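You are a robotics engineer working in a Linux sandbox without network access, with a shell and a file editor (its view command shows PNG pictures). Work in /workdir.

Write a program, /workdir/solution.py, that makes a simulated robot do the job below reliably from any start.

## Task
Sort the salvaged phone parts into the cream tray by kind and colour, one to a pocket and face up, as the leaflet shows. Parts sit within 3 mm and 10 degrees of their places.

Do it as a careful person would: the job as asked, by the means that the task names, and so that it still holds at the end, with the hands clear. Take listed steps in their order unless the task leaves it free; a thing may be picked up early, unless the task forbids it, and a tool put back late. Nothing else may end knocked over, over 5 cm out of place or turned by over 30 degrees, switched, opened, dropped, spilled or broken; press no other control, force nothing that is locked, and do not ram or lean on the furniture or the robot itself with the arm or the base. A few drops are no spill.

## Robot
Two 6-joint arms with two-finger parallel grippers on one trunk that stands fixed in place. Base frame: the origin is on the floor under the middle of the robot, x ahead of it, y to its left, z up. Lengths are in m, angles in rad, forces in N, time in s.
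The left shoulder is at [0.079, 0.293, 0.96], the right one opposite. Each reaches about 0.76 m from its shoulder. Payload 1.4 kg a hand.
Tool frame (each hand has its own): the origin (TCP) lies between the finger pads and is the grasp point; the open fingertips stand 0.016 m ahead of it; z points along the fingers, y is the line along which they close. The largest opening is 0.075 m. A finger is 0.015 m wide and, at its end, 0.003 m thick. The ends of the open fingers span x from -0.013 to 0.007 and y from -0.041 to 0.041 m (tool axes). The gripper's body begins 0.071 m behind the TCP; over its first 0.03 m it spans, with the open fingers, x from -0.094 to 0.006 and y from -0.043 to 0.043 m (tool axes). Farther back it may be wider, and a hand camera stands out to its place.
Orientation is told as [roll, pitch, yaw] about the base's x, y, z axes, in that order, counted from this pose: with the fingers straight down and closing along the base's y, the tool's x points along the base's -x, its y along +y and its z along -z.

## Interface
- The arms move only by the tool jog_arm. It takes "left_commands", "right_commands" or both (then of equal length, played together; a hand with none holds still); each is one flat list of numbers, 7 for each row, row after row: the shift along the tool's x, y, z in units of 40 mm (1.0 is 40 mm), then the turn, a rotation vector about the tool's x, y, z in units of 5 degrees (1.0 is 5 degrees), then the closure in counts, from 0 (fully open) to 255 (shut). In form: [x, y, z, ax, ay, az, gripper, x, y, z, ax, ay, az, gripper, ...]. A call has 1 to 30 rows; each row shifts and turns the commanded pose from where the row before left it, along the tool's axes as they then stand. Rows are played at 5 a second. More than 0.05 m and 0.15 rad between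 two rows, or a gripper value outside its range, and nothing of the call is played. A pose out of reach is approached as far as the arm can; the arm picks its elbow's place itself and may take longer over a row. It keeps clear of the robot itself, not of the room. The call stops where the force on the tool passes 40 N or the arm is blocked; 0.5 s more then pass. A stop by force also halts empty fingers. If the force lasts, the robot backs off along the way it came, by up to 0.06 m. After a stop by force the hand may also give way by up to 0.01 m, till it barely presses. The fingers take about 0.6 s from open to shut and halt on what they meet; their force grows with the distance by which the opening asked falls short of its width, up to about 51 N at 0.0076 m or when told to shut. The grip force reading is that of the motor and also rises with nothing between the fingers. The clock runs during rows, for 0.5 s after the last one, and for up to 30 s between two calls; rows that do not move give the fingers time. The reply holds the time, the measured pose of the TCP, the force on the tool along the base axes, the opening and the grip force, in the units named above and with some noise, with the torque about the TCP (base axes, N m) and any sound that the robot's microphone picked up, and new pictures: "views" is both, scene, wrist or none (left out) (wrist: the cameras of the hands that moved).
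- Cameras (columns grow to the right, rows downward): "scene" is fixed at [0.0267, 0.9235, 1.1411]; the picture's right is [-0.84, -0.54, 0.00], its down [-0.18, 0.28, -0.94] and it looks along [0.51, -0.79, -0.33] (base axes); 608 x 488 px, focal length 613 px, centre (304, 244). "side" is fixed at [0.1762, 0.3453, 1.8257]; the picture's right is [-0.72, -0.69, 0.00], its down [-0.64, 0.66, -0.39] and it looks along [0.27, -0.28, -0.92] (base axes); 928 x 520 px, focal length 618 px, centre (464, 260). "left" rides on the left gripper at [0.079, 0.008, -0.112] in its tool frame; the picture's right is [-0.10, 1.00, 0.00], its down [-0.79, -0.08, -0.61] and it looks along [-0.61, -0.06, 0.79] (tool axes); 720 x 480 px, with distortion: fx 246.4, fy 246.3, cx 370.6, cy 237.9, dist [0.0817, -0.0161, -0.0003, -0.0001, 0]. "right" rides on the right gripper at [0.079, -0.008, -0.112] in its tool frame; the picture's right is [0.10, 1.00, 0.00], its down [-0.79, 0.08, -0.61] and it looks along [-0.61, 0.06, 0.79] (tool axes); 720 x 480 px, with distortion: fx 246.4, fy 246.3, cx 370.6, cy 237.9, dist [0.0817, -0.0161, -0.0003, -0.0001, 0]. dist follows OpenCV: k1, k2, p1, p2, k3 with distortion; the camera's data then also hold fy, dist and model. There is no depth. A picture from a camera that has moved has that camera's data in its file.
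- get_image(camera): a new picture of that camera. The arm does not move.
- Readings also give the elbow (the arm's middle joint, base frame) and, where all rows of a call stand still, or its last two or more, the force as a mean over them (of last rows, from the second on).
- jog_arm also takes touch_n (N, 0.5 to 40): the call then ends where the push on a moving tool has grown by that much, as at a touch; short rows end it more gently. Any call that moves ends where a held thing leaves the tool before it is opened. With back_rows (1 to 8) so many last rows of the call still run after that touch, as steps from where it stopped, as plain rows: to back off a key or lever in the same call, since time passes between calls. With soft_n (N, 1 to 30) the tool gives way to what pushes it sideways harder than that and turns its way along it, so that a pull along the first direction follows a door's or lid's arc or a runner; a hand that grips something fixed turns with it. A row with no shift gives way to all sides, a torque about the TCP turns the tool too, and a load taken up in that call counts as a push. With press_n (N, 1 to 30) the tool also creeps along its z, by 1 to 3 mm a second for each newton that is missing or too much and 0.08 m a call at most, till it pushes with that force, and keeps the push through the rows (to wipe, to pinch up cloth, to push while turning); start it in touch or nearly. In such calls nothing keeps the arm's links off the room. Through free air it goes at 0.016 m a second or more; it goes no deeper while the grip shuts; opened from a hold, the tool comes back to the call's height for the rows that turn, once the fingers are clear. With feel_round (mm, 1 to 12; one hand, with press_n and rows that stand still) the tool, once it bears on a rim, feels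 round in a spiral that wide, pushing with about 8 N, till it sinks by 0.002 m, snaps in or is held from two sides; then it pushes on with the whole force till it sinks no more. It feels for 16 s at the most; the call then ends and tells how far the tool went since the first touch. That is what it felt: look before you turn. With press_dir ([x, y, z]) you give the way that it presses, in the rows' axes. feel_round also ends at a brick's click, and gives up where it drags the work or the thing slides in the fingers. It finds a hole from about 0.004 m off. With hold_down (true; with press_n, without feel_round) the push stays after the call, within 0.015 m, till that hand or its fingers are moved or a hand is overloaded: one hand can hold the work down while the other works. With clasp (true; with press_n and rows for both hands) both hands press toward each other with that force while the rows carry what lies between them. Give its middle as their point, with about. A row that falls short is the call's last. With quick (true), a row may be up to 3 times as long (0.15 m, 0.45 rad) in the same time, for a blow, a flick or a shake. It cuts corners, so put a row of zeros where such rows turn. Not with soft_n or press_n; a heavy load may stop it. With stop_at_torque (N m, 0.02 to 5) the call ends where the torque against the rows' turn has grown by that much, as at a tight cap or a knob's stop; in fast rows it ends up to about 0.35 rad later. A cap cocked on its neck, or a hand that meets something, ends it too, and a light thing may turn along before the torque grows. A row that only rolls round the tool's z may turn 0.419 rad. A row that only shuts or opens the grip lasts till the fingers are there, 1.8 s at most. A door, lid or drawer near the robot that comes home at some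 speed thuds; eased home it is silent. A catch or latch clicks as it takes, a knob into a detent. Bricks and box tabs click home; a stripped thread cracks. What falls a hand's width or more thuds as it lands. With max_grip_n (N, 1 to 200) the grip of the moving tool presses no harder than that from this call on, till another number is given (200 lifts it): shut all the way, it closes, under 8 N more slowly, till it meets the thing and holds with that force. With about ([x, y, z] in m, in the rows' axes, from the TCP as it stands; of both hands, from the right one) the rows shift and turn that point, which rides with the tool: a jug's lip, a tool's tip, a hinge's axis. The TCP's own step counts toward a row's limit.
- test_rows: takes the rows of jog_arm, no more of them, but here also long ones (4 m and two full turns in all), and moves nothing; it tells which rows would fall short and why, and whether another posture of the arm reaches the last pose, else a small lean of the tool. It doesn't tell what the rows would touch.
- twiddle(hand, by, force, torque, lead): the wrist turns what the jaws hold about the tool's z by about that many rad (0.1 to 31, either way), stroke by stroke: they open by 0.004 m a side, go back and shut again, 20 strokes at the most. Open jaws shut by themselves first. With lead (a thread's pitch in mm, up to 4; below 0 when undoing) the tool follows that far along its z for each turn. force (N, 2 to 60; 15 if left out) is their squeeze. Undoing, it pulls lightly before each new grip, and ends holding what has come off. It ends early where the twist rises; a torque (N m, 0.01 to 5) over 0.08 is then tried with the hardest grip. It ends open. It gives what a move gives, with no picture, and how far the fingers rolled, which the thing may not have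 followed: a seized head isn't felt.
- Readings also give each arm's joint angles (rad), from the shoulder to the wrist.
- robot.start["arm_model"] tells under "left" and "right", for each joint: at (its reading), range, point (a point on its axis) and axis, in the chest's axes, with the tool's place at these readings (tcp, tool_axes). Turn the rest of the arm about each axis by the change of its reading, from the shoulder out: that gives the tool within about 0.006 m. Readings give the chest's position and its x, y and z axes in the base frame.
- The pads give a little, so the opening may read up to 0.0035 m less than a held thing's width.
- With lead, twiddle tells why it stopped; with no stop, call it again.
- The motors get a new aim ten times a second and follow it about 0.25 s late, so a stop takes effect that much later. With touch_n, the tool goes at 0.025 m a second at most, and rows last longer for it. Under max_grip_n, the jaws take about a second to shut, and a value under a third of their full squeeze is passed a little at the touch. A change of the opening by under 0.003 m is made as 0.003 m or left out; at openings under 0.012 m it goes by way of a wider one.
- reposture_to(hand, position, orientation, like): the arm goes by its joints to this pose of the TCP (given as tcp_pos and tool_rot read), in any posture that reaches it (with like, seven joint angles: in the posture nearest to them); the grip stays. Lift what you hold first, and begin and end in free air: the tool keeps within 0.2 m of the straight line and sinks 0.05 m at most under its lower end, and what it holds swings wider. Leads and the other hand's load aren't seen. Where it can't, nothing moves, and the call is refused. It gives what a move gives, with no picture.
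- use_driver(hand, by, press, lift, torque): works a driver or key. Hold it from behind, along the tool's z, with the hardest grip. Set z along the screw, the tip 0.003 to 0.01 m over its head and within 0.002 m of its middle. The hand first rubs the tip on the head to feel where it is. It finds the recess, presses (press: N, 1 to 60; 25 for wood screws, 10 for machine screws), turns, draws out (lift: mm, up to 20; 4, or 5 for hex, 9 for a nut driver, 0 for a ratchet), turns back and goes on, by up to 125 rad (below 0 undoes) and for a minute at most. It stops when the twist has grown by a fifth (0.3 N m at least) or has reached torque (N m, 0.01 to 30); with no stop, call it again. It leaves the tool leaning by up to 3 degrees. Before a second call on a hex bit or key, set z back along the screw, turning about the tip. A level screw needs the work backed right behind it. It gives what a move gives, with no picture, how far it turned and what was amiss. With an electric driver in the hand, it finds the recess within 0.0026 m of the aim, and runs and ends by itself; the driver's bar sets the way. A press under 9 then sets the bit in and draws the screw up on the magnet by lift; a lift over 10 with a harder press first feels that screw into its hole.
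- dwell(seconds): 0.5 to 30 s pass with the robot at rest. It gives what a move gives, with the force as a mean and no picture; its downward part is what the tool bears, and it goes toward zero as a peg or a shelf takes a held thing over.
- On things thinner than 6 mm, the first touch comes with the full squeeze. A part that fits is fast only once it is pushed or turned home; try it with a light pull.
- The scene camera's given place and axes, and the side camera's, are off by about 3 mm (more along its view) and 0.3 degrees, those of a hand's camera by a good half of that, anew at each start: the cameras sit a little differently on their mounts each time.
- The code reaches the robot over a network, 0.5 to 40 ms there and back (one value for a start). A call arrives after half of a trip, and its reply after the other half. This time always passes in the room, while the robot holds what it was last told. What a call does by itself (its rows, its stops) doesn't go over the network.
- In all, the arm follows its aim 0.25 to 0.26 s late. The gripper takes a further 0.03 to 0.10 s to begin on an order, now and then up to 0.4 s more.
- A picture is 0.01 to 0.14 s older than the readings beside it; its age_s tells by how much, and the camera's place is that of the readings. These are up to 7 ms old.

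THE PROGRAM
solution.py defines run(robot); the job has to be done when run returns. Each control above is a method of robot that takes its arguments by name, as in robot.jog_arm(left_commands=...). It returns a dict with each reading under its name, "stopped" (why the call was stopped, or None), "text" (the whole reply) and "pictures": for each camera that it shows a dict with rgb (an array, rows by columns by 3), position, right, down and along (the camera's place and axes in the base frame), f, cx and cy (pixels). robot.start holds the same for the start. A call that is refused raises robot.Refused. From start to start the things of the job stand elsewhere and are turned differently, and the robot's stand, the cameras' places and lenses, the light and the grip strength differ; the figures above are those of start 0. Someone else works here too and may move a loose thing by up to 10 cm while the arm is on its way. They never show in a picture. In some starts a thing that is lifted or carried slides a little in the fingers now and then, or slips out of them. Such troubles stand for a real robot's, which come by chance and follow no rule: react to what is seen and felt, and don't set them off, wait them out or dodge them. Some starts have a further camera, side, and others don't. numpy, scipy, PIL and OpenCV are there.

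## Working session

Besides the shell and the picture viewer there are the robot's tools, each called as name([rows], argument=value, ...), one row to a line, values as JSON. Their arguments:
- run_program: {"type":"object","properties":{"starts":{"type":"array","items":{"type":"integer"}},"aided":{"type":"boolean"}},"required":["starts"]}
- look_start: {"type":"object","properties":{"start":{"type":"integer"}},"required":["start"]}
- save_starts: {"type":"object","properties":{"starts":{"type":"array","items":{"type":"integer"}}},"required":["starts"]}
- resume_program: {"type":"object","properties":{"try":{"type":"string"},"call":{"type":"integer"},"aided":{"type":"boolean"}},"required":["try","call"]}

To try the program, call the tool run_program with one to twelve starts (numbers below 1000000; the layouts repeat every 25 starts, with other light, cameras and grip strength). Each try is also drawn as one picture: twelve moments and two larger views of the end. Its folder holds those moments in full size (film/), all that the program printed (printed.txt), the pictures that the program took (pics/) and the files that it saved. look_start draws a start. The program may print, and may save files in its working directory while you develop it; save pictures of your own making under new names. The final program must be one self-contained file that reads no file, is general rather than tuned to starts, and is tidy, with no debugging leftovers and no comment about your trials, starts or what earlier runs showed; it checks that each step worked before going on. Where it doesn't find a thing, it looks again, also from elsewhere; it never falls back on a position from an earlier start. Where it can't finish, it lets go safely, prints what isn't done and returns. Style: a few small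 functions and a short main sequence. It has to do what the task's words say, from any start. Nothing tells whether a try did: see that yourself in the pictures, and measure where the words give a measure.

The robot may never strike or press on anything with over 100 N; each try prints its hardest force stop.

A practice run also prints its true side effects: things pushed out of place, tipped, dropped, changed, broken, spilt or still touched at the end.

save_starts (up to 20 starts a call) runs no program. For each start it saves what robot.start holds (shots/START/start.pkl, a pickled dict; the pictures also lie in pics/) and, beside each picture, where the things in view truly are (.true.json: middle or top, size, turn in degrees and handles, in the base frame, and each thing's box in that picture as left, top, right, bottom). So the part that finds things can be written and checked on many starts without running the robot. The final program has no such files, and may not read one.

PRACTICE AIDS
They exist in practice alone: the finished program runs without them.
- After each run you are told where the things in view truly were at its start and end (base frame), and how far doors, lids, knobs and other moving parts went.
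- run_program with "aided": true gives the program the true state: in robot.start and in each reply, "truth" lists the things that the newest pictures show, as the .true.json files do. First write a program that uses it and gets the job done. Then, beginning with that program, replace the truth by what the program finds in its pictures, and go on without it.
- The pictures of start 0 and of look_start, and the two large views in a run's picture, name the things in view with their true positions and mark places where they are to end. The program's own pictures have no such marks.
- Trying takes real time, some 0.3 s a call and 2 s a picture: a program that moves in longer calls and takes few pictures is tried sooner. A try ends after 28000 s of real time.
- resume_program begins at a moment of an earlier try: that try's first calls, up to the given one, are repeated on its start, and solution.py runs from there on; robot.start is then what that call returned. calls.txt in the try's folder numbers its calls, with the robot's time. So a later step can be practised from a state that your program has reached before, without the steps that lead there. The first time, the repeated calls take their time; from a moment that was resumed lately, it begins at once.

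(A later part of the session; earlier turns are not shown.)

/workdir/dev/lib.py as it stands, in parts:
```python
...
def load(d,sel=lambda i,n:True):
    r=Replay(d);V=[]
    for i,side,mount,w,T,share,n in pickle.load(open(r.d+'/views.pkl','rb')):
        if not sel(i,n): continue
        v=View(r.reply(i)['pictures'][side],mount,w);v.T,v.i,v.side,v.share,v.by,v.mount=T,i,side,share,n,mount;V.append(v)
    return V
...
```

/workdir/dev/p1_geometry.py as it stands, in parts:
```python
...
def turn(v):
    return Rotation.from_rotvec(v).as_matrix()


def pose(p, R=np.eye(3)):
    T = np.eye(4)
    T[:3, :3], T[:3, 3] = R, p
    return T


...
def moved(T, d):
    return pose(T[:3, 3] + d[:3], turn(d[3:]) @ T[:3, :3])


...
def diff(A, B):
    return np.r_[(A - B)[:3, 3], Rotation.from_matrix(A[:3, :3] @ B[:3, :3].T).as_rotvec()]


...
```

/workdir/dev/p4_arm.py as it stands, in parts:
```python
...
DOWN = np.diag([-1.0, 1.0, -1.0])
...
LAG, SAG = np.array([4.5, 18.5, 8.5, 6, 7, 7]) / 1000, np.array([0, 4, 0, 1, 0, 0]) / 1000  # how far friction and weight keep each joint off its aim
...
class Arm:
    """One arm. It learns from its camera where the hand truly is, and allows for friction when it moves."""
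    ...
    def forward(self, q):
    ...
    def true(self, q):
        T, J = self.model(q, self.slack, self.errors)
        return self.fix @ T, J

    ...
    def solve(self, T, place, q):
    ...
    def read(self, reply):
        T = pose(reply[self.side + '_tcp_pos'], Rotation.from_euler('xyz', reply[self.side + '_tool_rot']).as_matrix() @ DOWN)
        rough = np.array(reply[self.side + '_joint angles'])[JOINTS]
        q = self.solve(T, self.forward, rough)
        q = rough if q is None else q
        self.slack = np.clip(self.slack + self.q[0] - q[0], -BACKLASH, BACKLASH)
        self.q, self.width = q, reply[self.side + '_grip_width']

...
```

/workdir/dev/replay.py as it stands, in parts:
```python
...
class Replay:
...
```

```bash
cd /workdir/dev; cat p6_plan.py p7_moves.py x_main.py log.py build.sh lib.py
```

```text
# ---------------------------------------------------------------- choosing grips

HOVER = 0.03
LEANS = np.radians([0, 8, 16, 22, 27, 32, 37, 43, 50])
RELAYS = [level([-0.17, y, TABLE], yaw) for y in (0.03, -0.04, 0.1, -0.11) for yaw in np.radians([0, 90, -90, 180, 45, -45, 135, -135])]


@dataclass
class Grip:
    arm: Arm
    lean: float
    quarter: int  # quarter turns of the hand against the part

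    def on(self, kind, T, slide=0):
        """The hand's pose on a part at T, with the middle of what the slanting fingertips touch at the part's gripping point."""
        rise = (1.5 - max(kind.tips[0], -1) + (kind is MODULE) * 4) * MM
        ahead = (min(rise / np.tan(self.lean + 0.07), 0.015 * np.cos(self.lean)) - rise * np.tan(self.lean)) / 2
        if kind is MODULE:
            T = level(apply(T, np.array([0, 0, 0.0035])) - [0, 0, 0.0035], heading(T))
        return T @ level([kind.grip_at * MM, 0, 0], self.quarter * np.pi / 2) @ hand([slide - ahead, 0, kind.tips[0] * MM], 0, self.lean)


def hovering(H):
    return raised(H, max(0, HOVER - apply(H, TIP)[2]))


def headroom(heights, H, kind, room):
    """The least height of the fingers over what lies under them, as they close from room beside a part."""
    t, u, v = np.meshgrid([0, 0.06, 0.15, 0.3, 0.5, 0.8], np.linspace(0, 1, 12), np.linspace(0, 1, 7))
    x, y = 0.008 - u * (0.017 + 0.022 * t), kind.size[1] * MM / 2 + 0.001 + v * (room + 0.003 + 0.0055 * t)
    P = apply(H, np.vstack([np.stack([x, side * y, 0.016 - 0.03 * t], -1).reshape(-1, 3) for side in (1, -1)]))
    return (P[:, 2] - heights[cells(P)]).min()


def pick_pose(grip, kind, T, heights):
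    """The hand's pose for picking a part up, the room beside each finger and a price for the squeeze, or None."""
    best = None
    for room, slide in product((0.005, 0.003), (0, -0.003, 0.003)):
        H = grip.on(kind, T, slide)
        rise = max(0, -headroom(heights, H, kind, room))
        price = 100 * rise + 150 * (0.005 - room + abs(slide))
        if rise < (kind.tips[1] - kind.tips[0]) * MM and (best is None or price < best[2]):
            best = raised(H, rise * (kind is MODULE)), room, price
    return best


def grips(arms, kind, T, heights=None):
    """The grips with which a part can be set down at T or, given the heights around it, picked up there, with their prices."""
    found = {}
    for arm, lean, quarter in product(arms, LEANS, range(0, 4, 1 if kind.symmetry > 1 else 2)):
        grip = Grip(arm, lean, quarter)
        H, _, price = (grip.on(kind, T), 0, 0) if heights is None else pick_pose(grip, kind, T, heights) or (None, 0, np.inf)
        if price < np.inf and (price := price + arm.strain(H)) < np.inf and arm.strain(hovering(H)) < np.inf:
            key = arm, lean, quarter * (kind.symmetry == 1)
            found[key] = min(found.get(key, (np.inf,)), (price + lean / 2 + 0.1 * arm.parked, grip), key=lambda f: f[0])
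    return found


def link(picks, places):
    """The cheapest way to carry a part: its price, and the grips as they stand to the part at the two ends."""
    ways = [(picks[key][0] + places[key][0], picks[key][1], places[key][1]) for key in picks if key in places]
    return min(ways, key=lambda way: way[0], default=(np.inf, None, None))


def plan(arms, scene, part, goal):
    """The next move toward goal: its price, two grips and where it ends. It goes by way of the table where one grip won't do."""
    heights = scene.heights(part)
    picks, places = grips(arms, part.kind, part.T, heights), grips(arms, part.kind, goal) if goal is not None else {}
    best = *link(picks, places), goal
    free = [T for T in RELAYS if picks and heights[cells(apply(T, np.c_[disc(0.04, n=60), np.zeros(60)] * np.linspace(0, 1, 12)[:, None, None]).reshape(-1, 3))].max() < TABLE + MM]
    for i, T in enumerate(free):
        if best[0] < np.inf and i % 8 == 0:
            break
        there = grips(arms, part.kind, T, heights)
        price, *first = link(picks, there)
        best = min(best, (price + 1 + (link(there, places)[0] if goal is not None else 0), *first, T), key=lambda way: way[0])
    return best


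# ---------------------------------------------------------------- moving parts

class Failed(Exception):
    pass


def need(condition, trouble):
    if not condition:
        raise Failed(trouble)


def rise(arm):
    return apply(arm.T, TIP)[2] > HOVER - 0.008 or arm.go(hovering(arm.T))


def travel(arm, H):
    arm.parked = False
    return rise(arm) and arm.go(hovering(H), 0.005)


def park(arm):
    if not arm.parked:
        rise(arm)
        arm.parked = arm.go(hand(arm.base + [0.3, 0.45 * arm.sign, 0.86]), 0.03)


def observe(arm, scene):
    view = arm.look()
    arm.localise(view, scene.landmarks())
    return view


def track(part, view, scene, spread):
    """Updates a part's pose from a close picture. False if it isn't there."""
    T, share = locate(part.kind, part.T, view, scene.height, spread)
    print('   track',part,diff(T,part.T)*1e3,'z',round(T[2,3]*1e3,1),'share',round(share,2),'loc',round(view.share,2),view.i)
    if share > 0.42 and colour_of(part.kind, T, view) == part.colour:
        part.T, part.trust = T, max(share * 0.8, SURE + 0.05)
        return True
    return False


def in_hand(arm, view, kind, guess):
    """The held part's pose in the tool's frame."""
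    T, view.T = view.T, arm.mount
    held, share, _ = fit(kind.edges, guess, [view], [0.0015, 0.0005, 0.0015, 0.02, 0.08, 0.02], (8, 3, 2, 1.5))
    view.T = T
    print('   in hand',diff(held,guess)*1e3,round(share,2),'loc',round(view.share,2),view.i)
    need(share > 0.35, 'the part is not seen in the hand')
    return held


def squared(held):
    """A part's pose in the tool's frame after the fingers have centred it and turned it square to their pads."""
    side = max((held[:3, i] * s for i in (0, 1) for s in (1, -1)), key=lambda axis: axis[1])
    return pose(held[:3, 3] * [1, 0, 1], turn(np.cross(side, [0, 1, 0])) @ held[:3, :3])


def pick(scene, part, grip):
    """Lifts a part and gives its pose in the hand."""
    arm, kind, heights = grip.arm, part.kind, scene.heights(part)
    H, room, _ = pick_pose(grip, kind, part.T, heights)
    arm.opening = kind.size[1] * MM + 2 * room
    need(travel(arm, H), 'the hand did not get there')
    for spread, above in ((0.004, 0.008), (0.002, 0)):
        view = observe(arm, scene)
        if not track(part, view, scene, spread):
            scene.parts.remove(part)
            scene.notice(view)
            raise Failed('the part is not there')
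        H = (pick_pose(grip, kind, part.T, heights) or [None])[0]
        need(H is not None, 'there is no room for the fingers')
        arm.go(raised(H, above), 0.0018, 3)
    need(gap(arm.T, H) < 0.004 and abs(arm.T[2, 3] - H[2, 3]) < 0.005, 'the fingers did not get around the part')
    held = squared(inv(arm.T) @ part.T)
    arm.set_fingers(0)
    print('   closed',arm.width,'tip z',apply(arm.T,TIP)[2]*1e3)
    need(abs(arm.width - kind.size[1] * MM + 0.001) < 0.003, 'the fingers missed the part')
    need(rise(arm), 'the part slipped')
    return held


def place(scene, part, grip, held, goal):
    """Lets the held part go as low over goal as the fingers can, and looks how it lies."""
    arm, kind, heights = grip.arm, part.kind, scene.heights(part)
    H = grip.on(kind, goal)
    need(travel(arm, H), 'the part did not get there')
    for above, within in ((0.005, 0.0015), (0, 0.0008)):
        held = in_hand(arm, observe(arm, scene), kind, held)
        H = pose(goal[:3, 3] - H[:3, :3] @ held[:3, 3], H[:3, :3])
        H = raised(H, max(0, -headroom(heights, H, kind, 0.003)) + 0.001)
        arm.go(raised(H, above), within, 5)
    print('   release at',diff(arm.T@held,goal)*1e3)
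    arm.set_fingers(kind.size[1] * MM + 0.006)
    part.T = level([*(arm.T @ held)[:2, 3], goal[2, 3]], heading(arm.T @ held))
    rise(arm)
    trust,part.trust=part.trust,0
    need(track(part, observe(arm, scene), scene, 0.002), 'the part is not where it was put')
    print('   lies at',diff(part.T,goal)*1e3)


def calibrate(arm):
    arm.parked=False
    for x, y, z in ((0.42, 0.05 + 0.08 * arm.sign, 0.93), (0.40, 0.05, 0.86), (0.36, 0.1 * arm.sign, 0.9), (0.46, 0.14 * arm.sign, 0.9)):
        arm.go(hand(arm.base + [x, y, z], 0, 0.15), 0.02)
        view = arm.look()
        T = find_tray(view) if arm.find_fingers(view) else None
        if T is not None:
            view.T = inv(T) @ view.T
            if arm.localise(view, MARKS):
                return True
    return False


def survey(arm, scene):
    views = []
    for k, y in enumerate((0.03, 0.2, 0.36) if arm.sign > 0 else (-0.09, -0.26, -0.42)):
        for x in np.linspace(-0.15, 0.63 + arm.base[0] if k else 0.04, 4 if k else 3)[::(-1) ** k]:
            H = min((hand([x, y, 0.06], 0, lean) for lean in LEANS), key=lambda H: arm.strain(H) + H[0, 2])
            if arm.strain(H) < np.inf and arm.go(H, 0.012):
                views.append(observe(arm, scene))
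            else: print('survey skip',arm.side,x,y)
    mat = find_mat(views)
    if mat is not None:
        scene.mats[arm.side] = mat
        scene.draw_ground()
    for view in views:
        scene.notice(view)


def run(robot):
    import pickle,time
    scene=Scene()
    L, R = arms = [Arm(robot, s) for s in ('left', 'right')]
    park(R)
    for arm in arms:
        calibrate(arm);survey(arm,scene)
        if arm is L: park(arm)
    for p in scene.parts:
        p.view=None
        if p.trust>.2: print(p,diff(p.T,np.eye(4))*1e3,round(p.trust,2))
    for pocket in POCKETS:
        for attempt in range(4):
            if scene.filling(pocket): break
            parts=[p for p in scene.loose() if p.like(pocket) and p.trust>SURE]
            if not parts: print('none for',pocket);break
            if attempt==0 or part not in parts: part=parts[0]
            t=time.time();price,a,b,goal=plan(arms,scene,part,pocket.T)
            if a is None: print('no plan',pocket);break
            print(pocket,attempt,'from',diff(part.T,np.eye(4))*1e3,a.arm.side,round(np.degrees(a.lean)),a.quarter,b.quarter,'to',diff(goal,np.eye(4))*1e3,round(price,2),'plan s',round(time.time()-t,1),'call',len(robot.log))
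            for other in arms:
                if other is not a.arm: park(other)
            try: place(scene,part,b,pick(scene,part,a),goal)
            except Failed as e:
                print('   FAILED',e)
                a.arm.set_fingers(min(WIDE,part.kind.size[1]*MM+.008));rise(a.arm);scene.notice(observe(a.arm,scene))
        if pocket is POCKETS[LAST]: break
    for arm in arms: park(arm)
LAST=5


class Recorder:
    def __init__(s,robot):
        s.r=robot;s.start=robot.start;s.Refused=robot.Refused;s.log=[];s.views=[]
    def __getattr__(s,name):
        def call(**k):
            o=getattr(s.r,name)(**k)
            s.log.append((name,k,{**o,'pictures':{c:{a:b for a,b in p.items() if a!='rgb'} for c,p in o.get('pictures',{}).items()}}))
            return o
        return call
    def save(s):
        import pickle
        pickle.dump((s.start,s.log),open('log.pkl','wb'))
        pickle.dump([(i,a.side,a.mount,w,v.T,getattr(v,'share',0),n) for i,a,w,v,n in s.views],open('views.pkl','wb'))
_run,_look=run,Arm.look
def run(robot):
    np.set_printoptions(precision=1,suppress=True,linewidth=200)
    r=Recorder(robot)
    class Light: pass
    def look(a):
        for k,e in enumerate(r.views[:-40]):
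            if isinstance(e[3],View): l=Light();l.T=e[3].T;l.share=getattr(e[3],'share',0);r.views[k]=(*e[:3],l,e[4])
        v=_look(a);v.i=len(r.log)-1;import sys
        r.views.append((len(r.log)-1,a,a.width,v,sys._getframe(2).f_code.co_name));return v
    Arm.look=look
    try: _run(r)
    finally: r.save()
cd /workdir/dev; cat p[0-9]_*.py $1 log.py > ../solution.py; python -m py_compile ../solution.py
import pickle,glob,time,sys,os
from mont import mont
from replay import Replay
exec(''.join(open(f).read() for f in sorted(glob.glob('/workdir/dev/p[0-9]_*.py'))))
np.set_printoptions(precision=1,suppress=True,linewidth=200)
def load(d,sel=lambda i,n:True):
    r=Replay(d);V=[]
    for i,side,mount,w,T,share,n in pickle.load(open(r.d+'/views.pkl','rb')):
        if not sel(i,n): continue
        v=View(r.reply(i)['pictures'][side],mount,w);v.T,v.i,v.side,v.share,v.by,v.mount=T,i,side,share,n,mount;V.append(v)
    return V
def u8(im): return np.ascontiguousarray(np.clip(im[...,::-1],0,255).astype(np.uint8))
def stitch(V,z=.004,shape=(521,1021)):
    best=None
    for v in V:
        im,ok=v.from_above(np.array([0,0,z]),shape)
        xs,ys=((np.arange(n)-n//2)*MM for n in shape);D=v.T[:3,3]-np.stack(np.broadcast_arrays(xs[:,None],ys,z),-1)
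        w=ok*D[...,2]/norm(D,axis=2)**3
        if best is None: best,out=w,im*ok[...,None]
        m=w>best;out[m]=im[m];best=np.maximum(best,w)
    return u8(out[::-1,::-1])
def draw(im,v,E,T,c=(0,255,0),s=1):
    P=E[:,:3].copy();facing=((apply(inv(T),v.T[:3,3])-P)*np.cross(E[:,3:6],[0,0,1])).sum(1)>0;P[:,2]-=facing*E[:,6]
    for p in v.pixels(apply(T,P)): cv2.circle(im,tuple(((p+.5)*s-.5).round().astype(int)),0 if s<3 else 1,c,-1)
def crop(v,p,half=45,s=4,models=()):
    im=u8(cv2.resize(v.lens['rgb'],None,fx=s,fy=s,interpolation=cv2.INTER_CUBIC))
    for E,T,c in models: draw(im,v,E,T,c,s)
    c=v.pixels(np.asarray(p));return cv2.getRectSubPix(im,(2*half*s,)*2,(float(round(c[0]*s)),float(round(c[1]*s))))
```

```bash
cd /workdir/dev; cat replay.py truth.py e4.py x_fric.py mont.py; ls ../runs; cat ../runs/016_start26/printed.txt | head -150
```

```text
import pickle,glob,cv2,numpy as np
class Replay:
    class Refused(Exception): pass
    def __init__(s,d):
        s.d=d=glob.glob(f'/workdir/runs/{d}')[-1] if not d.startswith('/') else d
        s.start,s.log=pickle.load(open(d+'/log.pkl','rb'));s.i=0;s.files={};n=0
        F=sorted(glob.glob(d+'/pics/*.png'),key=lambda f:int(f.split('/')[-1].split('_')[0]));F=[f for f in F if '/000_' not in f]
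        for i,(name,k,o) in enumerate(s.log):
            for c in o['pictures']: s.files[i,c]=F[n] if n<len(F) else None;n+=1
    def reply(s,i):
        name,k,o=s.log[i];return {**o,'pictures':{c:{**p,'rgb':np.ascontiguousarray(cv2.imread(s.files[i,c])[...,::-1])} for c,p in o['pictures'].items()}}
    def __getattr__(s,name):
        def call(**k):
            if s.i>=len(s.log) or s.log[s.i][0]!=name: raise RuntimeError(f'replay diverged at {s.i}')
            s.i+=1;return s.reply(s.i-1)
        return call
def views(d,M):
    r=Replay(d);A={h:M.Arm(r,h) for h in('left','right')};V=[]
    for i,(name,k,o) in enumerate(r.log):
        if name=='get_image': r.i=i;V.append(A[k['camera']].look());V[-1].i=i
        elif name=='jog_arm':
            for h in A:
                if h+'_commands' in k: A[h].read(o)
    return r,A,V
import json,glob
import numpy as np
def things(s):
    out={}
    for f in glob.glob(f'/workdir/shots/{s}/pics/*.true.json'):
        for t in json.load(open(f))['things']:
            out[(t['name'],tuple(t['centre']))]=t
    return list(out.values())
if __name__=='__main__':
  for s in range(25):
    T=things(s)
    import collections
    print(s,collections.Counter(t['name'] for t in T))
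    if s<3:
        for t in sorted(T,key=lambda t:(t['name'],t['centre'])): print('   ',{k:v for k,v in t.items() if k!='box'})
    else:
        print('   ',[(t['centre'],t['yaw']) for t in T if t['name']=='camera module'])
from lib import *
import io,contextlib
def steps(run,tail):
    g=dict(globals());src=''.join(open(f).read() for f in sorted(glob.glob('/workdir/dev/p[0-9]_*.py')))+open(tail).read();exec(src,g)
    r=Replay(run);S=[];A=g['Arm'];old=A.step
    def step(a,c):
        q,aim=a.q,a.aim;o=old(a,c);S.append((r.i,a.side,c,a.q-q,aim-q,q,a.T));return o
    A.step=step
    with contextlib.redirect_stdout(io.StringIO()): g['run'](r)
    return S
if __name__=='__main__':
    S=steps('018*','x_fric.py');pickle.dump(S,open('S18.pkl','wb'))
    print('low',[(s[0],s[1],round(s[6][2,3],3)) for s in S if s[6][2,3]<.05])
    f=lambda v:' '.join('%5.1f'%x if abs(x)>1e-9 else '    .' for x in v*1e3)
    F=[s for s in S if abs(s[2]).max()<.06]
    for s in F[:50]: print(s[0],'want',f(s[2]),'| err',f(s[3]-s[2]),'| a-q before',f(s[4]+SAG))


def run(robot):
    import pickle
    L, R = arms = [Arm(robot, s) for s in ('left', 'right')]
    rng=np.random.default_rng(1);D=[]
    park(R)
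    for arm,p,lean in ((L,(.61,.11,.78),.56),(L,(.45,.13,.78),.1),(R,(.46,-.1,.78),.1),(R,(.6,-.09,.78),.5)):
        if arm is R: park(L)
        arm.parked=False
        for k in range(8):
            arm.go(hand(arm.base+[.42,.25*arm.sign,.8]+rng.normal(size=3)*[.03,.03,0],0,lean),.02)
            H=hand(arm.base+p+rng.normal(size=3)*[.01,.01,0],0,lean)
            n=len(robot.log);arm.go(raised(H,.025),.005);print('hover',len(robot.log)-n,-arm.miss(raised(H,.025))*1e3)
            n=len(robot.log);arm.settle(raised(H,.006),.002,3);n1=len(robot.log)-n;H=moved(H,np.r_[rng.normal(size=3)*.0005,0,0,0])
            n=len(robot.log);arm.settle(H,.0007,8);print('RESULT',n1,len(robot.log)-n,-arm.miss(H)*1e3)
    park(R)
import sys,cv2,numpy as np
def mont(ims,cols,out,scale=1):
    ims=[cv2.resize(i,None,fx=scale,fy=scale,interpolation=cv2.INTER_AREA if scale<1 else cv2.INTER_CUBIC) for i in ims]
    h=max(i.shape[0] for i in ims);w=max(i.shape[1] for i in ims)
    rows=(len(ims)+cols-1)//cols
    M=np.zeros((rows*h,cols*w,3),np.uint8)
    for k,i in enumerate(ims):
        if i.ndim==2: i=np.dstack([i]*3)
        M[k//cols*h:k//cols*h+i.shape[0],k%cols*w:k%cols*w+i.shape[1]]=i
    cv2.imwrite(out,M)
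if __name__=='__main__':
    out=sys.argv[1];cols=int(sys.argv[2]);sc=float(sys.argv[3])
    mont([cv2.imread(f) for f in sys.argv[4:]],cols,out,sc)
003_start2
004_start2
005_start12
006_start2
007_start2
008_start2
009_start2
010_start2
011_start2
012_start25
012_start26
013_start26
014_start26
015_start29
015_start35
015_start39
015_start43
015_start45
015_start47
016_start26
017_start26
018_start26
bezel [-138.8 -333.7    2.6  -19.2   -2.3    0.9] 0.79
module [-142.5  179.4   -5.8  112.9  -20.5  436.5] 0.77
bezel [ -59.6 -257.6    3.4  -16.    19.6 1134.3] 0.76
bezel [-107.3  237.2    3.8   -8.8   11.6  227.4] 0.76
red holder [  67.4 -283.     1.7  -19.8   16.5 2924.4] 0.72
bezel [-115.1 -245.4    3.3  -10.1   18.7 1052.3] 0.72
red holder [   0.4 -269.5    3.1  -13.9  -11.7 -255.1] 0.71
module [-123.8  285.4   -4.4  -34.9   18.    68.6] 0.71
module [ -51.  -375.8   -4.3   -8.2  -18.8  497.2] 0.62
black board [ 18.8 237.5   3.8  -2.3 -10.7  98.5] 0.6
black board [-108.8  329.7    4.1   -9.8   -1.6 -111.6] 0.55
purple holder [  74.7  237.3    3.3   -9.6  -17.  2889.6] 0.53
yellow holder [ -18.7 -361.     3.1  -32.1  -47.5 2890.7] 0.48
purple holder [ 126.8 -297.2    3.3  -17.9    1.1 -423.2] 0.47
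module [ 88.9 296.2  -3.9 -40.7 -29.1 276.3] 0.46
green board [   15.    329.      2.9    18.5   -14.8 -2959.8] 0.44
yellow holder [-167.   329.9    3.7    2.7   -6.4 -379.4] 0.41
blue board [ 105.4 -387.3    2.8   -2.9   -6.4 -505.3] 0.41
blue board [  43.  -373.6    2.5   -9.   -12.3 2739.2] 0.39
green board [   77.6   328.8     3.8     2.4    11.9 -2935.9] 0.38
bezel [ -62.2 -611.4   -6.8  -58.5    4.    43. ] 0.26
blue board 0 from [ 105.4 -387.3    2.8   -2.9   -6.4 -505.3] right 37 0 0 to [-170.   30.   -7.    0.    0.    0.] 4.23 plan s 1.2 call 51
   track blue board [-2.1  1.2 -0.6  1.7  9.1 -6.3] z 2.2 share 0.7 loc 0 52
   go 1.8 [-1.1 -0.4 -1.9  0.4 -2.   1.4]
   go 1.8 [ 0.2 -1.2 -1.9  2.3  1.7 -3.3]
   go 1.8 [-0.9 -0.5 -1.6  1.9  7.3  1.4]
   track blue board [-0.9  0.4  0.1  1.9 -7.3 20.6] z 2.3 share 0.6 loc 0 56
   go 1.8 [ 1.2 -0.1  4.   2.3 -6.7 -6.3]
   go 1.8 [ 0.9 -0.7  2.3 -1.4 -6.2 -1.9]
   go 1.8 [-0.4 -0.6 -1.2 -1.3  0.3 -1.3]
   closed 0.0437 tip z -1.408468957856051
   in hand [ -0.2  -0.1   1.1   8.4   0.1 -14.2] 0.71 loc 0.53 63
   go 1.5 [-0.5 -3.4 -5.1 -7.8  4.5 -2.6]
   go 1.5 [-1.2  1.4 -0.8 -7.8  4.5  4.4]
   go 1.5 [ 2.7  3.6  5.  10.8 -9.9 -0.7]
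   go 1.5 [-1.9 -2.  -1.6 -7.8  4.6  0.5]
   go 1.5 [-0.8 -0.1 -0.8  0.1  0.2  0.4]
   in hand [-0.4  0.1  0.5  3.2 -7.2 -2.6] 0.77 loc 0.25 69
   go 0.8 [ 1.3  1.6  1.6  4.2 -2.6  0.8]
   go 0.8 [-0.3 -0.9  0.3 -1.9  0.9  0.8]
   go 0.8 [-0.1 -0.5  0.2 -1.9  0.9  0.7]
   release at [ -0.1  -0.5   4.5 -21.3  -5.8   7.1]
   track blue board [  2.9  -1.8   0.1   2.   -2.3 -11.2] z -6.9 share 0.78 loc 0.59 75
   lies at [ 3.3 -1.8  0.1  2.  -2.3 -3.6]
blue board 1 from [-166.7   28.2   -6.9    2.    -2.3   -3.6] left 37 0 0 to [ 86.9 100.3   0.    0.    0.    0. ] 1.65 plan s 0.2 call 76
   track blue board [ 0.1 -0.7 -0.2 -2.4  1.6 -4.4] z -7.0 share 0.81 loc 0.58 80
   go 1.8 [-1.4  0.2 -1.6  6.3  5.9  1.3]
   go 1.8 [  0.8  -2.1   3.4  -9.5 -10.1  -1.3]
   go 1.8 [ 0.4 -0.1  0.3 -1.3 -2.6  2.4]
   track blue board [-0.5 -0.5 -0.   6.1 -6.9 13.3] z -7.1 share 0.68 loc 0.27 84
   FAILED there is no room for the fingers
blue board 2 from [-167.1   27.    -7.1    5.7   -7.6    5.4] left 32 0 0 to [ 86.9 100.3   0.    0.    0.    0. ] 1.49 plan s 0.2 call 88
   track blue board [ 0.9  0.8  0.2 -2.6  8.9 -9.9] z -6.9 share 0.78 loc 0.64 89
   go 1.8 [-2.5  2.3 -2.4 10.6  6.5  1.6]
   go 1.8 [-0.3  0.7 -0.7  2.2  3.1  1.3]
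   track blue board [ 0.3 -1.   0.1 -1.2 -6.7  2.8] z -6.8 share 0.74 loc 0.47 92
   go 1.8 [ 0.3 -0.   2.3 -1.5 -1.9  7.8]
   go 1.8 [ 0.1 -0.1  2.3  1.6  0.4  0.5]
   go 1.8 [ 0.5  0.   1.8  3.3 -1.5 -1.4]
   closed 0.0437 tip z -7.394997087401208
   in hand [ 2.8  0.  -0.7 -2.  12.   8. ] 0.79 loc 0.96 99
   go 1.5 [-1.   0.2 -0.9  4.5  7.3 -1.4]
   in hand [ 0.4  0.  -0.6  0.9 -2.1 -2.4] 0.58 loc 0.84 101
   go 0.8 [-0.2 -1.1 -0.3 -2.8 -4.5 -4.1]
   go 0.8 [-0.4 -1.  -0.1 -1.4 -0.4 -4.2]
   go 0.8 [ 1.4 -1.6  3.9 -3.6 -6.5 -3.9]
   go 0.8 [ 0.1 -1.  -1.7 -1.3 -2.4 -3.7]
   go 0.8 [ 0.1 -0.9  0.6 -2.8 -1.5  3. ]
   release at [ 0.1 -1.   5.2  1.1  9.9 -1.2]
   track blue board [ 0.1  0.8  0.2  2.3  1.8 -3.3] z 0.2 share 0.7 loc 0.78 109
   lies at [ 0.3 -0.4  0.2  2.3  1.8 -5.3]
blue board 0 from [  43.  -373.6    2.5   -9.   -12.3 2739.2] right 27 2 2 to [ -170.     30.     -7.      0.      0.  -1570.8] 3.78 plan s 1.3 call 110
   track blue board [-3.3  1.8 -0.1 -5.4 16.3 -5.6] z 2.4 share 0.65 loc 0 112
   go 1.8 [-1.7  0.2 -0.9  1.9 -0.8  6.1]
   go 1.8 [-0.3 -0.4 -1.2  3.   6.5 -2.6]
   track blue board [ 0.1 -0.3 -0.2 -1.2 -5.   1.6] z 2.2 share 0.64 loc 0 115
   go 1.8 [  1.5  -1.    1.7  -0.8 -10.1  -4.4]
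   go 1.8 [-0.6 -0.4 -1.5  1.6  4.9 -1.8]
   closed 0.0433 tip z -1.774657085279692
   in hand [  1.4  -0.2   1.9   3.2 -18.6  -5.7] 0.69 loc 0.4 121
   go 1.5 [-2.9 -1.  -2.8 -6.4  2.8  3.7]
   go 1.5 [-2.2 -0.7 -0.8 -6.5  9.4 -0.2]
   go 1.5 [ 0.9 -0.7 -0.6 -0.5  2.  -1.2]
   in hand [-0.3  0.   0.5  1.  -2.1 -1.2] 0.72 loc 0.46 125
   go 0.8 [ 2.2  2.5  0.8  9.9 -7.7 -1.3]
   go 0.8 [ 2.4  2.3  0.9  7.8 -8.8  1.3]
   go 0.8 [ 2.7  2.1  1.3  7.8 -6.9 -1.9]
   go 0.8 [ 2.7  1.8  1.4  7.9 -6.8 -3.3]
   go 0.8 [ 2.5  1.7  1.4  7.8 -6.9 -1.4]
   release at [  2.6   1.9   4.1  33.6 -13.9   2.9]
   track blue board [   2.    -6.4    7.9 -194.5  102.3  -36.9] z 0.9 share 0.25 loc 0.41 133
   FAILED the part is not where it was put
blue board 1 from [ -171.7    34.3    -4.5    15.6    43.6 -1594.8] left 27 0 0 to [ 47.8 100.3   0.    0.    0.    0. ] 1.27 plan s 0.3 call 136
   track blue board [ -5.7  -5.5  -2.4 -35.3 -14.5 -16.5] z -6.9 share 0.79 loc 0.91 138
   GO FAIL True Nonet: 213.4
left_tcp_pos: [0.3554, 0.0455, 0.7755]
left_tool_rot: [-0.023, -0.424, -1.546]
left_wrist_force: [1.3, 0.0, 1.5]
left_moment: [0.06, 0.0, 0.05]
left_grip_width: 0.0546
left_finger_force: 0.0
left_joint angles: [0.648, 0.578, 0.0, 1.943, 0.365, 1.229, -0.859]
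left_elbow: [0.1909, 0.2011,
   track blue board [ 0.1 -0.1 -0.1  0.5 -0.  -0.2] z -6.9 share 0.79 loc 0.92 139
   GO FAIL True Nonet: 213.4
left_tcp_pos: [0.3554, 0.0455, 0.7755]
left_tool_rot: [-0.023, -0.424, -1.546]
left_wrist_force: [1.3, 0.0, 1.5]
left_moment: [0.06, 0.0, 0.05]
left_grip_width: 0.0546
left_finger_force: 0.0
left_joint angles: [0.648, 0.578, 0.0, 1.943, 0.365, 1.229, -0.859]
left_elbow: [0.1909, 0.2011,
   FAILED the fingers did not get around the part
blue board 2 from [ -177.3    28.7    -6.9     0.4     4.4 -1611.8] left 50 0 0 to [ 47.8 100.3   0.    0.    0.    0. ] 1.61 plan s 0.3 call 142
   track blue board [ 0.1  0.1  0.1 -7.8 -2.5  7.3] z -6.8 share 0.64 loc 0.58 143
   go 1.8 [-2.4 -0.5 -3.4  8.1 11.1 -0. ]
   go 1.8 [ 1.6 -2.4  2.6 -6.5 -8.3  0.1]
   go 1.8 [ 0.1 -0.4 -0.8 -1.6 -2.5  0.1]
   track blue board [-0.   4.9 -0.4  3.9 -0.5 29. ] z -7.2 share 0.55 loc 0.32 147
   FAILED the part is not there
blue board 3 from [ -177.5    29.8    -6.4    -4.7   -10.6 -1595. ] left 27 0 0 to [ 47.8 100.3   0.    0.    0.    0. ] 1.24 plan s 0.2 call 151
   track blue board [ -0.   -0.8  -0.3  12.3   6.4 -17. ] z -6.7 share 0.78 loc 0.89 152
   GO FAIL True Nonet: 230.0
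left_tcp_pos: [0.3516, 0.0422, 0.7736]
left_tool_rot: [-0.01, -0.496, -1.559]
left_wrist_force: [-2.6, 3.0, 0.9]
left_moment: [-0.06, -0.03, -0.03]
left_grip_width: 0.0546
left_finger_force: 0.0
left_joint angles: [0.639, 0.553, 0.0, 2.014, 0.267, 1.175, -0.86]
left_elbow: [0.1879, 0.20
   track blue board [-0.   0.  -0.   0.1  1.1 -0.4] z -6.7 share 0.78 loc 0.9 153
   GO FAIL True Nonet: 230.0
left_tcp_pos: [0.3516, 0.0422, 0.7736]
left_tool_rot: [-0.01, -0.496, -1.559]
left_wrist_force: [-2.6, 3.0, 0.9]
left_moment: [-0.06, -0.03, -0.03]
left_grip_width: 0.0546
left_finger_force: 0.0
left_joint angles: [0.639, 0.553, 0.0, 2.014, 0.267, 1.175, -0.86]
left_elbow: [0.1879, 0.20
   FAILED the fingers did not get around the part
green board 0 from [   15.    329.      2.9    18.5   -14.8 -2959.8] left 16 2 2 to [-170.   -40.    -7.     0.     0.  1570.8] 4.28 plan s 1.2 call 156
   track green board [ 0.4 -0.2  0.4  4.2  8.3  4. ] z 3.4 share 0.66 loc 0.62 157
   go 1.8 [-0.3  1.1 -0.5 -2.3  3.4 -1.1]
   track green board [-0.9  1.1 -0.6  0.2  3.  -7.9] z 2.8 share 0.66 loc 0.34 159
   go 1.8 [-0.5  0.4  0.4  2.3  1.4  1.9]
   closed 0.0433 tip z -0.6666538891463083
   in hand [-0.8 -0.  -1.1 -5.6 10.3 16.7] 0.77 loc 0.93 164
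```

View /workdir/start0/pics/000_side.png

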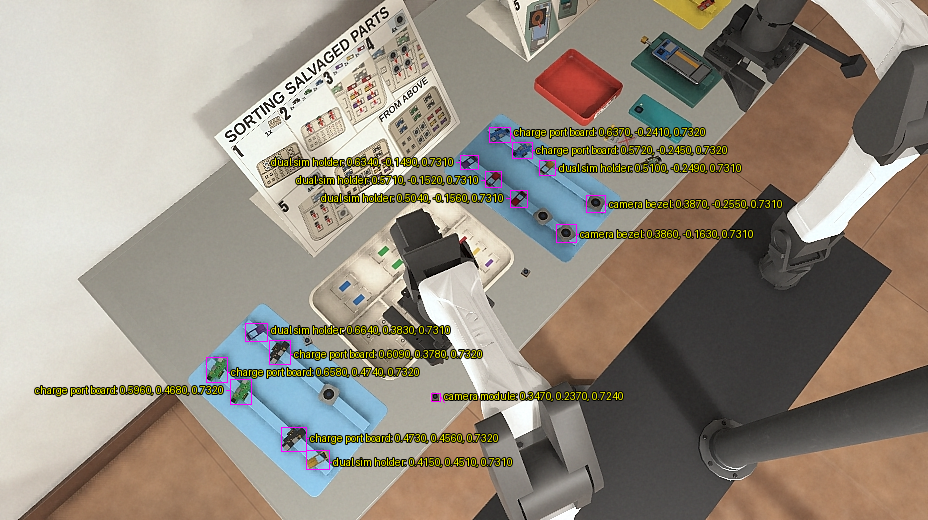

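```bash
cd /workdir/dev; cat e3.py | head -40; python - <<'E'
import json,glob,collections
c=collections.Counter()
for f in glob.glob('/workdir/shots/*/pics/*.true.json'):
    for t in json.load(open(f))['things']: c[t['name']]+=1
print(c)
E
cat > f1.py <<'E'
from lib import *
from scipy.optimize import least_squares
def data(run,side):
    r=Replay(run);a=Arm(r,side);C=np.eye(4);D=[];T0=a.forward(a.q)[0];q=a.q
    for i,(name,k,o) in enumerate(r.log):
        if name=='jog_arm' and side+'_commands' in k:
            rows=np.reshape(k[side+'_commands'],(-1,7))
            for row in rows: C=C@pose(row[:3]*.04,turn(row[3:6]*np.radians(5)))
            a.read(o)
            if o['stopped']: print('stop',i,o['stopped']);break
            D.append((i,C.copy(),q,a.q,len(rows)));q=a.q
    return a,T0,D
if __name__=='__main__':
  for run in ('018*','016*'):
   for side in ('left','right'):
    a,T0,D=data(run,side)
    def aims(e):
        A0=moved(T0,e);out=[]
        for i,C,q0,q,n in D:
            F,J=a.forward(q);out.append(np.linalg.solve(J,diff(A0@C,F)))
        return np.array(out)
    dq=np.array([d[3]-d[2] for d in D]);mv=abs(dq)>.002;way=np.sign(dq)
    def res(p): return ((aims(p[:6])-way*p[6:12]-p[12:18])*mv).ravel()*1e3
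    p=least_squares(res,np.zeros(18),loss='soft_l1',f_scale=2,x_scale=1e-3).x
    R=res(p).reshape(-1,6)
    print(run,side,len(D),'E',p[:6]*1e3,'rot0',Rotation.from_matrix(moved(T0,p[:6])[:3,:3]@DOWN).as_rotvec()*1e3,'pos0',moved(T0,p[:6])[:3,3]*1e3)
    print('   lag',p[6:12]*1e3,'sag',p[12:]*1e3)
    for nm,sel in (('big',abs(dq)>.04),('mid',(abs(dq)>.008)&(abs(dq)<=.04)),('small',mv&(abs(dq)<=.008))):
        print('   ',nm,'n',sel.sum(0),'mean along',np.array([(R*way)[sel[:,j],j].mean() for j in range(6)]),'sd',np.array([(R*way)[sel[:,j],j].std() for j in range(6)]))
    pickle.dump((D,aims(p[:6])),open(f'F{run[:3]}{side}.pkl','wb'))
E
python f1.py
```

```text
from lib import *
D=pickle.load(open(glob.glob('/workdir/runs/'+sys.argv[1])[-1]+'/D.pkl','rb'))
f=lambda v:' '.join('%6.1f'%x for x in v*1e3)
for g in (2,):
    G=D[60*g:60*g+60];q0=G[0][6]
    for d in G[:8]+G[30:60]: print('%2d'%d[2],'a',f((d[5]-q0)[1:4]),'| q',f((d[7]-q0)[1:4]),'| q',f((d[8]-q0)[1:4]),'| a-q',f((d[5]-d[8])),d[3])
r=Replay(sys.argv[1]);print(r.log[350][2]['text'])
Counter({'charge port board': 600, 'dual sim holder': 600, 'camera bezel': 200, 'camera module': 200})
018* left 126 E [-11.7 -19.2  -0.2   5.6   7.1 -63.5] rot0 [ 10.3  -2.1 -65.5] pos0 [360.6 118.8 934.3]
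   lag [ 3.1 15.3  0.8  6.4  5.3  7.8] sag [65.  -0.1  6.6  4.5  3.8 -0.3]
    big n [32 37 38 40 14 32] mean along [ 1.  -0.3  8.1  2.8  1.7  0.9] sd [1.9 5.9 9.8 6.5 2.9 2.1]
    mid n [ 1 20 21 38 34  6] mean along [-3.   1.2 -2.5 -2.   0.7 -1.8] sd [ 0.   4.2 11.3  8.6  2.6  1.9]
    small n [11 22 37 20 27 38] mean along [-4.7 -2.  -3.7 -4.2 -3.  -1.3] sd [ 2.6 10.7  5.8  6.6  4.8  3.6]
018* right 136 E [ -7.2  37.6  -6.   -0.3   8.8 119.5] rot0 [  5.7  25.2 121.4] pos0 [ 376.7 -185.8  929.3]
   lag [ 3.3  8.9 -1.6  1.7  6.9  7.3] sag [115.2  16.1   8.9 -13.1  -4.4  -3.6]
    big n [34 40 49 47 16 34] mean along [ 0.9  1.   6.2  4.8 -0.7  2. ] sd [ 4.3  9.4 16.1  9.3 13.5  4.1]
    mid n [ 2 29 30 35 30 12] mean along [-0.4 -1.9 -1.4 -3.   1.3 -0.8] sd [0.2 7.8 8.8 8.9 3.5 2.4]
    small n [ 5 30 32 37 24 30] mean along [-2.9 -2.7 -1.7 -3.1 -5.  -2.3] sd [ 1.8 13.2  6.6  6.4  5.7  4.1]
016* left 106 E [-1.8 -2.5 -0.6  0.6  1.1 -7.7] rot0 [ 5.5 -8.  -9.6] pos0 [370.4 135.5 933.9]
   lag [ 4.4 15.5  6.3  6.1  6.9  6.8] sag [ 9.8 -3.7  2.8 -0.3 -0.4  1.6]
    big n [25 41 31 47 27 24] mean along [-0.3 -1.1  0.2  3.2  0.6  1.5] sd [2.6 5.2 7.7 6.4 3.  3.2]
    mid n [10 27 36 32  9 16] mean along [ 0.1  2.4 -0.9 -2.  -0.6 -0.5] sd [1.6 6.  9.4 7.5 5.3 3.8]
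    small n [21 19 26 18 26 24] mean along [ 0.3 -4.9 -1.4 -3.9 -0.6 -1.3] sd [ 4.2 14.8  6.  11.5  4.   3.2]
016* right 81 E [-2.8 11.8 -0.7 -1.7  2.6 38. ] rot0 [ 5.  18.8 39.9] pos0 [ 381.1 -211.6  934.6]
   lag [ 3.1 15.1  7.   6.7  8.4  8.1] sag [38.3  2.1 -2.7  1.2  2.4  1.2]
    big n [20 33 24 37 19 21] mean along [-0.  -0.6 -0.9  0.6  1.8  1.2] sd [2.8 4.8 6.8 6.4 2.9 3.6]
    mid n [ 9 17 22 17 12 10] mean along [-0.2 -0.6 -1.4 -0.7 -2.3  0.4] sd [4.2 3.1 6.1 5.6 4.4 5.5]
    small n [22 13 20 15 12 19] mean along [-0.4  1.9 -1.1 -3.4 -2.1 -2.2] sd [ 3.2  9.1  9.1 14.4  5.   4.1]
```

```bash
cd /workdir/dev; cat > f2.py <<'E'
from lib import *
D,A=pickle.load(open(sys.argv[1],'rb'))
f=lambda v,w=5:' '.join(f'%{w}.0f'%x for x in v*1e3)
for d,a in list(zip(D,A))[int(sys.argv[2]):int(sys.argv[3])]: print('%3d %2d'%(d[0],d[4]),'q',f(d[3][1:4]),'| dq',f(d[3]-d[2]),'| a-q',f(a,4))
E
python f2.py F018left.pkl 0 62
```

```text
  1 23 q   263  2276    35 | dq  -351  -202   848 -1207    38  -359 | a-q   58  -14    7    2    7  -11
  2 24 q   958  1109   546 | dq   272   695 -1166   510   133   235 | a-q   71    7   11    4   15    8
  3  3 q   958  1193   461 | dq    -1    -0    84   -84   -19     1 | a-q   66   -5    7   -6   -6   -0
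  4  2 q   957  1167   469 | dq     2    -2   -26     8     1     6 | a-q   63   -2   11   -8    1    4
  5  2 q   962  1168   469 | dq    -3     5     1    -0    -3   -10 | a-q   67   16   13   -2    5   -9
  6  2 q   977  1170   463 | dq    -1    15     3    -6     3     4 | a-q   66   14   10   -7   12    7
  7  2 q   977  1168   463 | dq     0     1    -3     1     2    -4 | a-q   65   -5   14  -12    0   -8
  8 21 q   271  2270    42 | dq  -195  -706  1102  -421   -81  -172 | a-q   61  -14    7    0   -2   -6
  9 24 q   994  1034   584 | dq   216   722 -1235   542   112   191 | a-q   69   15    0    8   11    7
 10  2 q  1027  1035   559 | dq    -3    33     0   -25   -20    -2 | a-q   68   16   14   -6   -2    1
 11  2 q  1025  1078   520 | dq     1    -2    43   -39     3    -5 | a-q   64   -0   10  -10   -1   -8
 12  2 q  1024  1079   512 | dq    -0    -0     1    -9    -1     5 | a-q   65   -2    8  -12    3    8
 13  2 q  1025  1077   513 | dq    -0     1    -2     1     1     2 | a-q   65   -4   11  -16    2   -1
 14  2 q  1025  1077   513 | dq    -0    -0    -0     0    -0    -0 | a-q   65   -2    9  -15    2    0
 15  2 q  1025  1077   513 | dq     0     0     0    -0     0     0 | a-q   65   -3    9  -16    2    0
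 16  2 q  1026  1073   513 | dq    -1     1    -4    -0    -0    -1 | a-q   65   -3   14  -17    3    1
 17 24 q   176  2392    16 | dq  -168  -850  1319  -497   -73  -143 | a-q   63  -11   13  -11   -1  -12
 18 24 q   986  1049   568 | dq   141   809 -1343   552    73   115 | a-q   71   18   -3    8   14   10
 19  2 q  1020  1054   541 | dq    -1    35     5   -26   -20     7 | a-q   66   18    6   -6   -2    5
 20  2 q  1020  1079   517 | dq    -1    -0    25   -25    -6    -2 | a-q   66   -1   19  -15   -4    2
 21  2 q  1019  1081   514 | dq    -1    -1     2    -3     1     1 | a-q   66   -0    8  -12    2   -1
 22  2 q  1020  1080   516 | dq     1     1    -2     2     2     5 | a-q   64   -1   10   -6    1    8
 23  2 q  1020  1079   516 | dq     0     0    -0     0     0     4 | a-q   65   -1   10   -5    3    9
 24 24 q   203  2364    13 | dq  -187  -817  1285  -503   -78  -177 | a-q   59  -11    8   -4   -0  -11
 25 30 q  1182   675   750 | dq   215   979 -1689   737   113   190 | a-q   69   26  -22   21   16    5
 26  1 q  1182   675   750 | dq    -0    -0    -0     0    -0    -0 | a-q   69   26  -21   21   16    5
 27  4 q  1184   751   674 | dq    -2     1    77   -76   -17    -1 | a-q   67   -3   15   -8   -1    1
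 28  2 q  1186   746   670 | dq    -0     2    -5    -4     2    -2 | a-q   65   -4    1   -1    3   -8
 29  2 q  1187   773   635 | dq     1     1    27   -35     1    -2 | a-q   64   -2    8    2    3  -11
 30  2 q  1188   754   653 | dq    -1     1   -19    18    -3    -1 | a-q   66   -3    7   -1    7   -1
 31  2 q  1187   756   651 | dq     0    -1     2    -2     1    -8 | a-q   65    0    8   -2    3   -8
 32 24 q   240  2311    49 | dq   -39  -947  1555  -603    -8   -28 | a-q   65  -12    6    2    4   -3
 33 23 q  1069   897   648 | dq    58   828 -1415   600    36    52 | a-q   67   12    4    8   12    9
 34  3 q  1068   965   578 | dq    -2    -0    68   -70   -18    -1 | a-q   67    0   17  -11    0    0
 35  2 q  1074   979   553 | dq    -1     6    14   -26     2    -0 | a-q   65   25   -5    2    3   -0
 36  2 q  1075   981   547 | dq    -0     1     2    -6     0    10 | a-q   65    0    5    7    5    6
 37 25 q   256  2288    41 | dq  -222  -819  1307  -506  -102  -202 | a-q   59  -14   12   -4    0   -9
 38 25 q  1041   948   616 | dq   183   785 -1340   575   100   160 | a-q   69   18   -4   14   10    7
 39  2 q  1040   916   642 | dq     4    -1   -33    27    -5    -0 | a-q   72   -0   29  -11    0    8
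 40  2 q  1039   955   617 | dq    -0    -1    40   -25     2    -0 | a-q   72    2    8   -0   13    8
 41  2 q  1066   957   585 | dq    -2    27     2   -32   -12    -1 | a-q   67   24   11   -3    2    0
 42  2 q  1075   957   585 | dq    -2     9     1    -0    -0    -6 | a-q   66   16   10   -1    6   -9
 43  2 q  1076   975   563 | dq     1     0    17   -22    10     8 | a-q   64    1   18   -4    8    7
 44  2 q  1075   978   560 | dq    -0    -0     3    -3    -3    -0 | a-q   65    2    6    4   -4   -0
 45 21 q   357  2151    90 | dq  -101  -719  1173  -470   -47   -88 | a-q   61  -19   16   -5   -2   -9
 46 23 q  1056   925   636 | dq   140   699 -1225   546    68   124 | a-q   70   17   -6   14   16    8
 47  3 q  1090   923   613 | dq     0    34    -3   -23   -13     0 | a-q   65   14   15   -5   -6   -0
 48  2 q  1090   935   594 | dq     0    -0    12   -19     4     8 | a-q   65   -1   30  -14    0    5
 49  2 q  1098   940   586 | dq    -0     8     5    -8    -8    -8 | a-q   65   14    9    7   -1   -7
 50  2 q  1097   937   600 | dq    -0    -1    -3    14     0    -1 | a-q   66  -24   15   -5    4   -9
 51  2 q  1097   929   596 | dq    -0    -1    -8    -4     0    -0 | a-q   66   -1    4    2    4   -0
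 52  2 q  1099   924   606 | dq    -1     2    -5    11    -1     0 | a-q   67   -4   18   -2    6   -1
 53 28 q   138  2442     3 | dq  -217  -961  1519  -603   -94  -191 | a-q   58  -15   11   -2   -1  -12
 54 27 q  1021   990   592 | dq   183   883 -1453   589   100   157 | a-q   69   20  -12   21   10    9
 55  3 q  1056   984   569 | dq    -1    35    -6   -23   -23     0 | a-q   65   15   18   -4   -2   -1
 56  2 q  1057   992   573 | dq    -2     1     8     4     1    -1 | a-q   67   -2    2   12    4    1
 57  2 q  1057  1002   554 | dq     2     0    10   -19     2    -5 | a-q   63   -1   27  -15    2   -7
 58  2 q  1059  1010   550 | dq    -0     2     8    -4    -2     6 | a-q   65   19    4    3    7    8
 59  2 q  1057  1017   533 | dq     0    -2     8   -17     1    -6 | a-q   64    2    3    4    4   -5
 60  2 q  1057  1018   532 | dq    -0    -0     1    -1    -0     2 | a-q   65   -0   10    2    5    7
 61  2 q  1057  1022   528 | dq     0     0     4    -4     1    -4 | a-q   64   -1    7    5    4   -5
 62  2 q  1054  1027   533 | dq    -1    -3     5     5     0     6 | a-q   66  -20    6    8    4    8
```

```bash
cd /workdir/dev; cat > f3.py <<'E'
from f1 import *
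for run in ('018*','016*'):
   for side in ('left','right'):
    a,T0,D=data(run,side)
    FJ=[a.forward(d[3]) for d in D];J=np.array([f[1] for f in FJ])
    dq=np.array([d[3]-d[2] for d in D]);mv=abs(dq)>.003;way=np.sign(dq)
    def aims(p):
        A0=moved(T0,p[:6]);e=np.array([diff(A0@d[1],f[0]) for d,f in zip(D,FJ)])
        W=np.array([1,1,1,p[18],p[18],p[18]]);JW=J*W[:,None]
        return np.linalg.solve(JW.transpose(0,2,1)@JW+p[19]**2*np.eye(6),(JW.transpose(0,2,1)@(e*W)[...,None]))[...,0]
    def res(p): return np.r_[((aims(p)-way*p[6:12]-p[12:18])*mv).ravel()*1e3,p[12]*1e3,(p[6:12]-LAG)*3e2]
    p=least_squares(res,np.r_[np.zeros(6),LAG,np.zeros(6),.3,.02],loss='soft_l1',f_scale=2,x_scale=1e-3).x
    R=res(p)[:-7].reshape(-1,6)
    print(run,side,len(D),'E',p[:6]*1e3,'w,lam',p[18:]*1e3)
    print('   lag',p[6:12]*1e3,'sag',p[12:18]*1e3)
    for nm,sel in (('big',abs(dq)>.04),('mid',(abs(dq)>.008)&(abs(dq)<=.04)),('small',mv&(abs(dq)<=.008))):
        print('   ',nm,'n',sel.sum(0),'mean along',np.array([(R*way)[sel[:,j],j].mean() for j in range(6)]),'sd',np.array([(R*way)[sel[:,j],j].std() for j in range(6)]))
E
python f3.py
```

```text
018* left 126 E [-49.2 -20.8 -25.9 140.  -60.9   5.3] w,lam [   89.1 16271.9]
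   lag [0. 0. 0. 0. 0. 0.] sag [ 0.   0.   0.1  0.  -0.  -0. ]
    big n [32 37 38 40 14 32] mean along [-0. -0. -0. -0. -0. -0.] sd [0. 0. 0. 0. 0. 0.]
    mid n [ 1 20 21 38 34  6] mean along [-0. -0. -0. -0. -0. -0.] sd [0. 0. 0. 0. 0. 0.]
    small n [ 3 11 23 17 14 27] mean along [-0. -0. -0. -0. -0. -0.] sd [0. 0. 0. 0. 0. 0.]
018* right 136 E [-7359.6  1722.4 -1031.9   -15.2  -177.7   -55.7] w,lam [  3364.7 253196.2]
   lag [0. 0. 0. 0. 0. 0.] sag [ 0. -0.  0. -0.  0.  0.]
    big n [34 40 49 47 16 34] mean along [-0. -0. -0. -0. -0. -0.] sd [0. 0. 0. 0. 0. 0.]
    mid n [ 2 29 30 35 30 12] mean along [-0. -0. -0. -0. -0. -0.] sd [0. 0. 0. 0. 0. 0.]
    small n [ 2 24 22 29 13 20] mean along [-0. -0. -0. -0. -0. -0.] sd [0. 0. 0. 0. 0. 0.]
016* left 106 E [ -8.   -1.9  -6.4   3.  -14.9   1.1] w,lam [    2.4 23189.1]
   lag [0. 0. 0. 0. 0. 0.] sag [ 0.  0.  0.  0. -0.  0.]
    big n [25 41 31 47 27 24] mean along [-0. -0. -0. -0. -0. -0.] sd [0. 0. 0. 0. 0. 0.]
    mid n [10 27 36 32  9 16] mean along [-0. -0. -0. -0. -0. -0.] sd [0. 0. 0. 0. 0. 0.]
    small n [13 12 21 15 16 15] mean along [-0. -0. -0. -0. -0. -0.] sd [0. 0. 0. 0. 0. 0.]
016* right 81 E [-12.5   1.1 -24.   -2.8 -22.7  -0.7] w,lam [  282.8 23035.8]
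   lag [0. 0. 0. 0. 0. 0.] sag [ 0.  0.  0.  0. -0. -0.]
    big n [20 33 24 37 19 21] mean along [-0. -0. -0. -0. -0. -0.] sd [0. 0. 0. 0. 0. 0.]
    mid n [ 9 17 22 17 12 10] mean along [-0. -0. -0. -0. -0. -0.] sd [0. 0. 0. 0. 0. 0.]
    small n [17 10 13 13  5 14] mean along [-0. -0. -0. -0. -0. -0.] sd [0. 0. 0. 0. 0. 0.]
```

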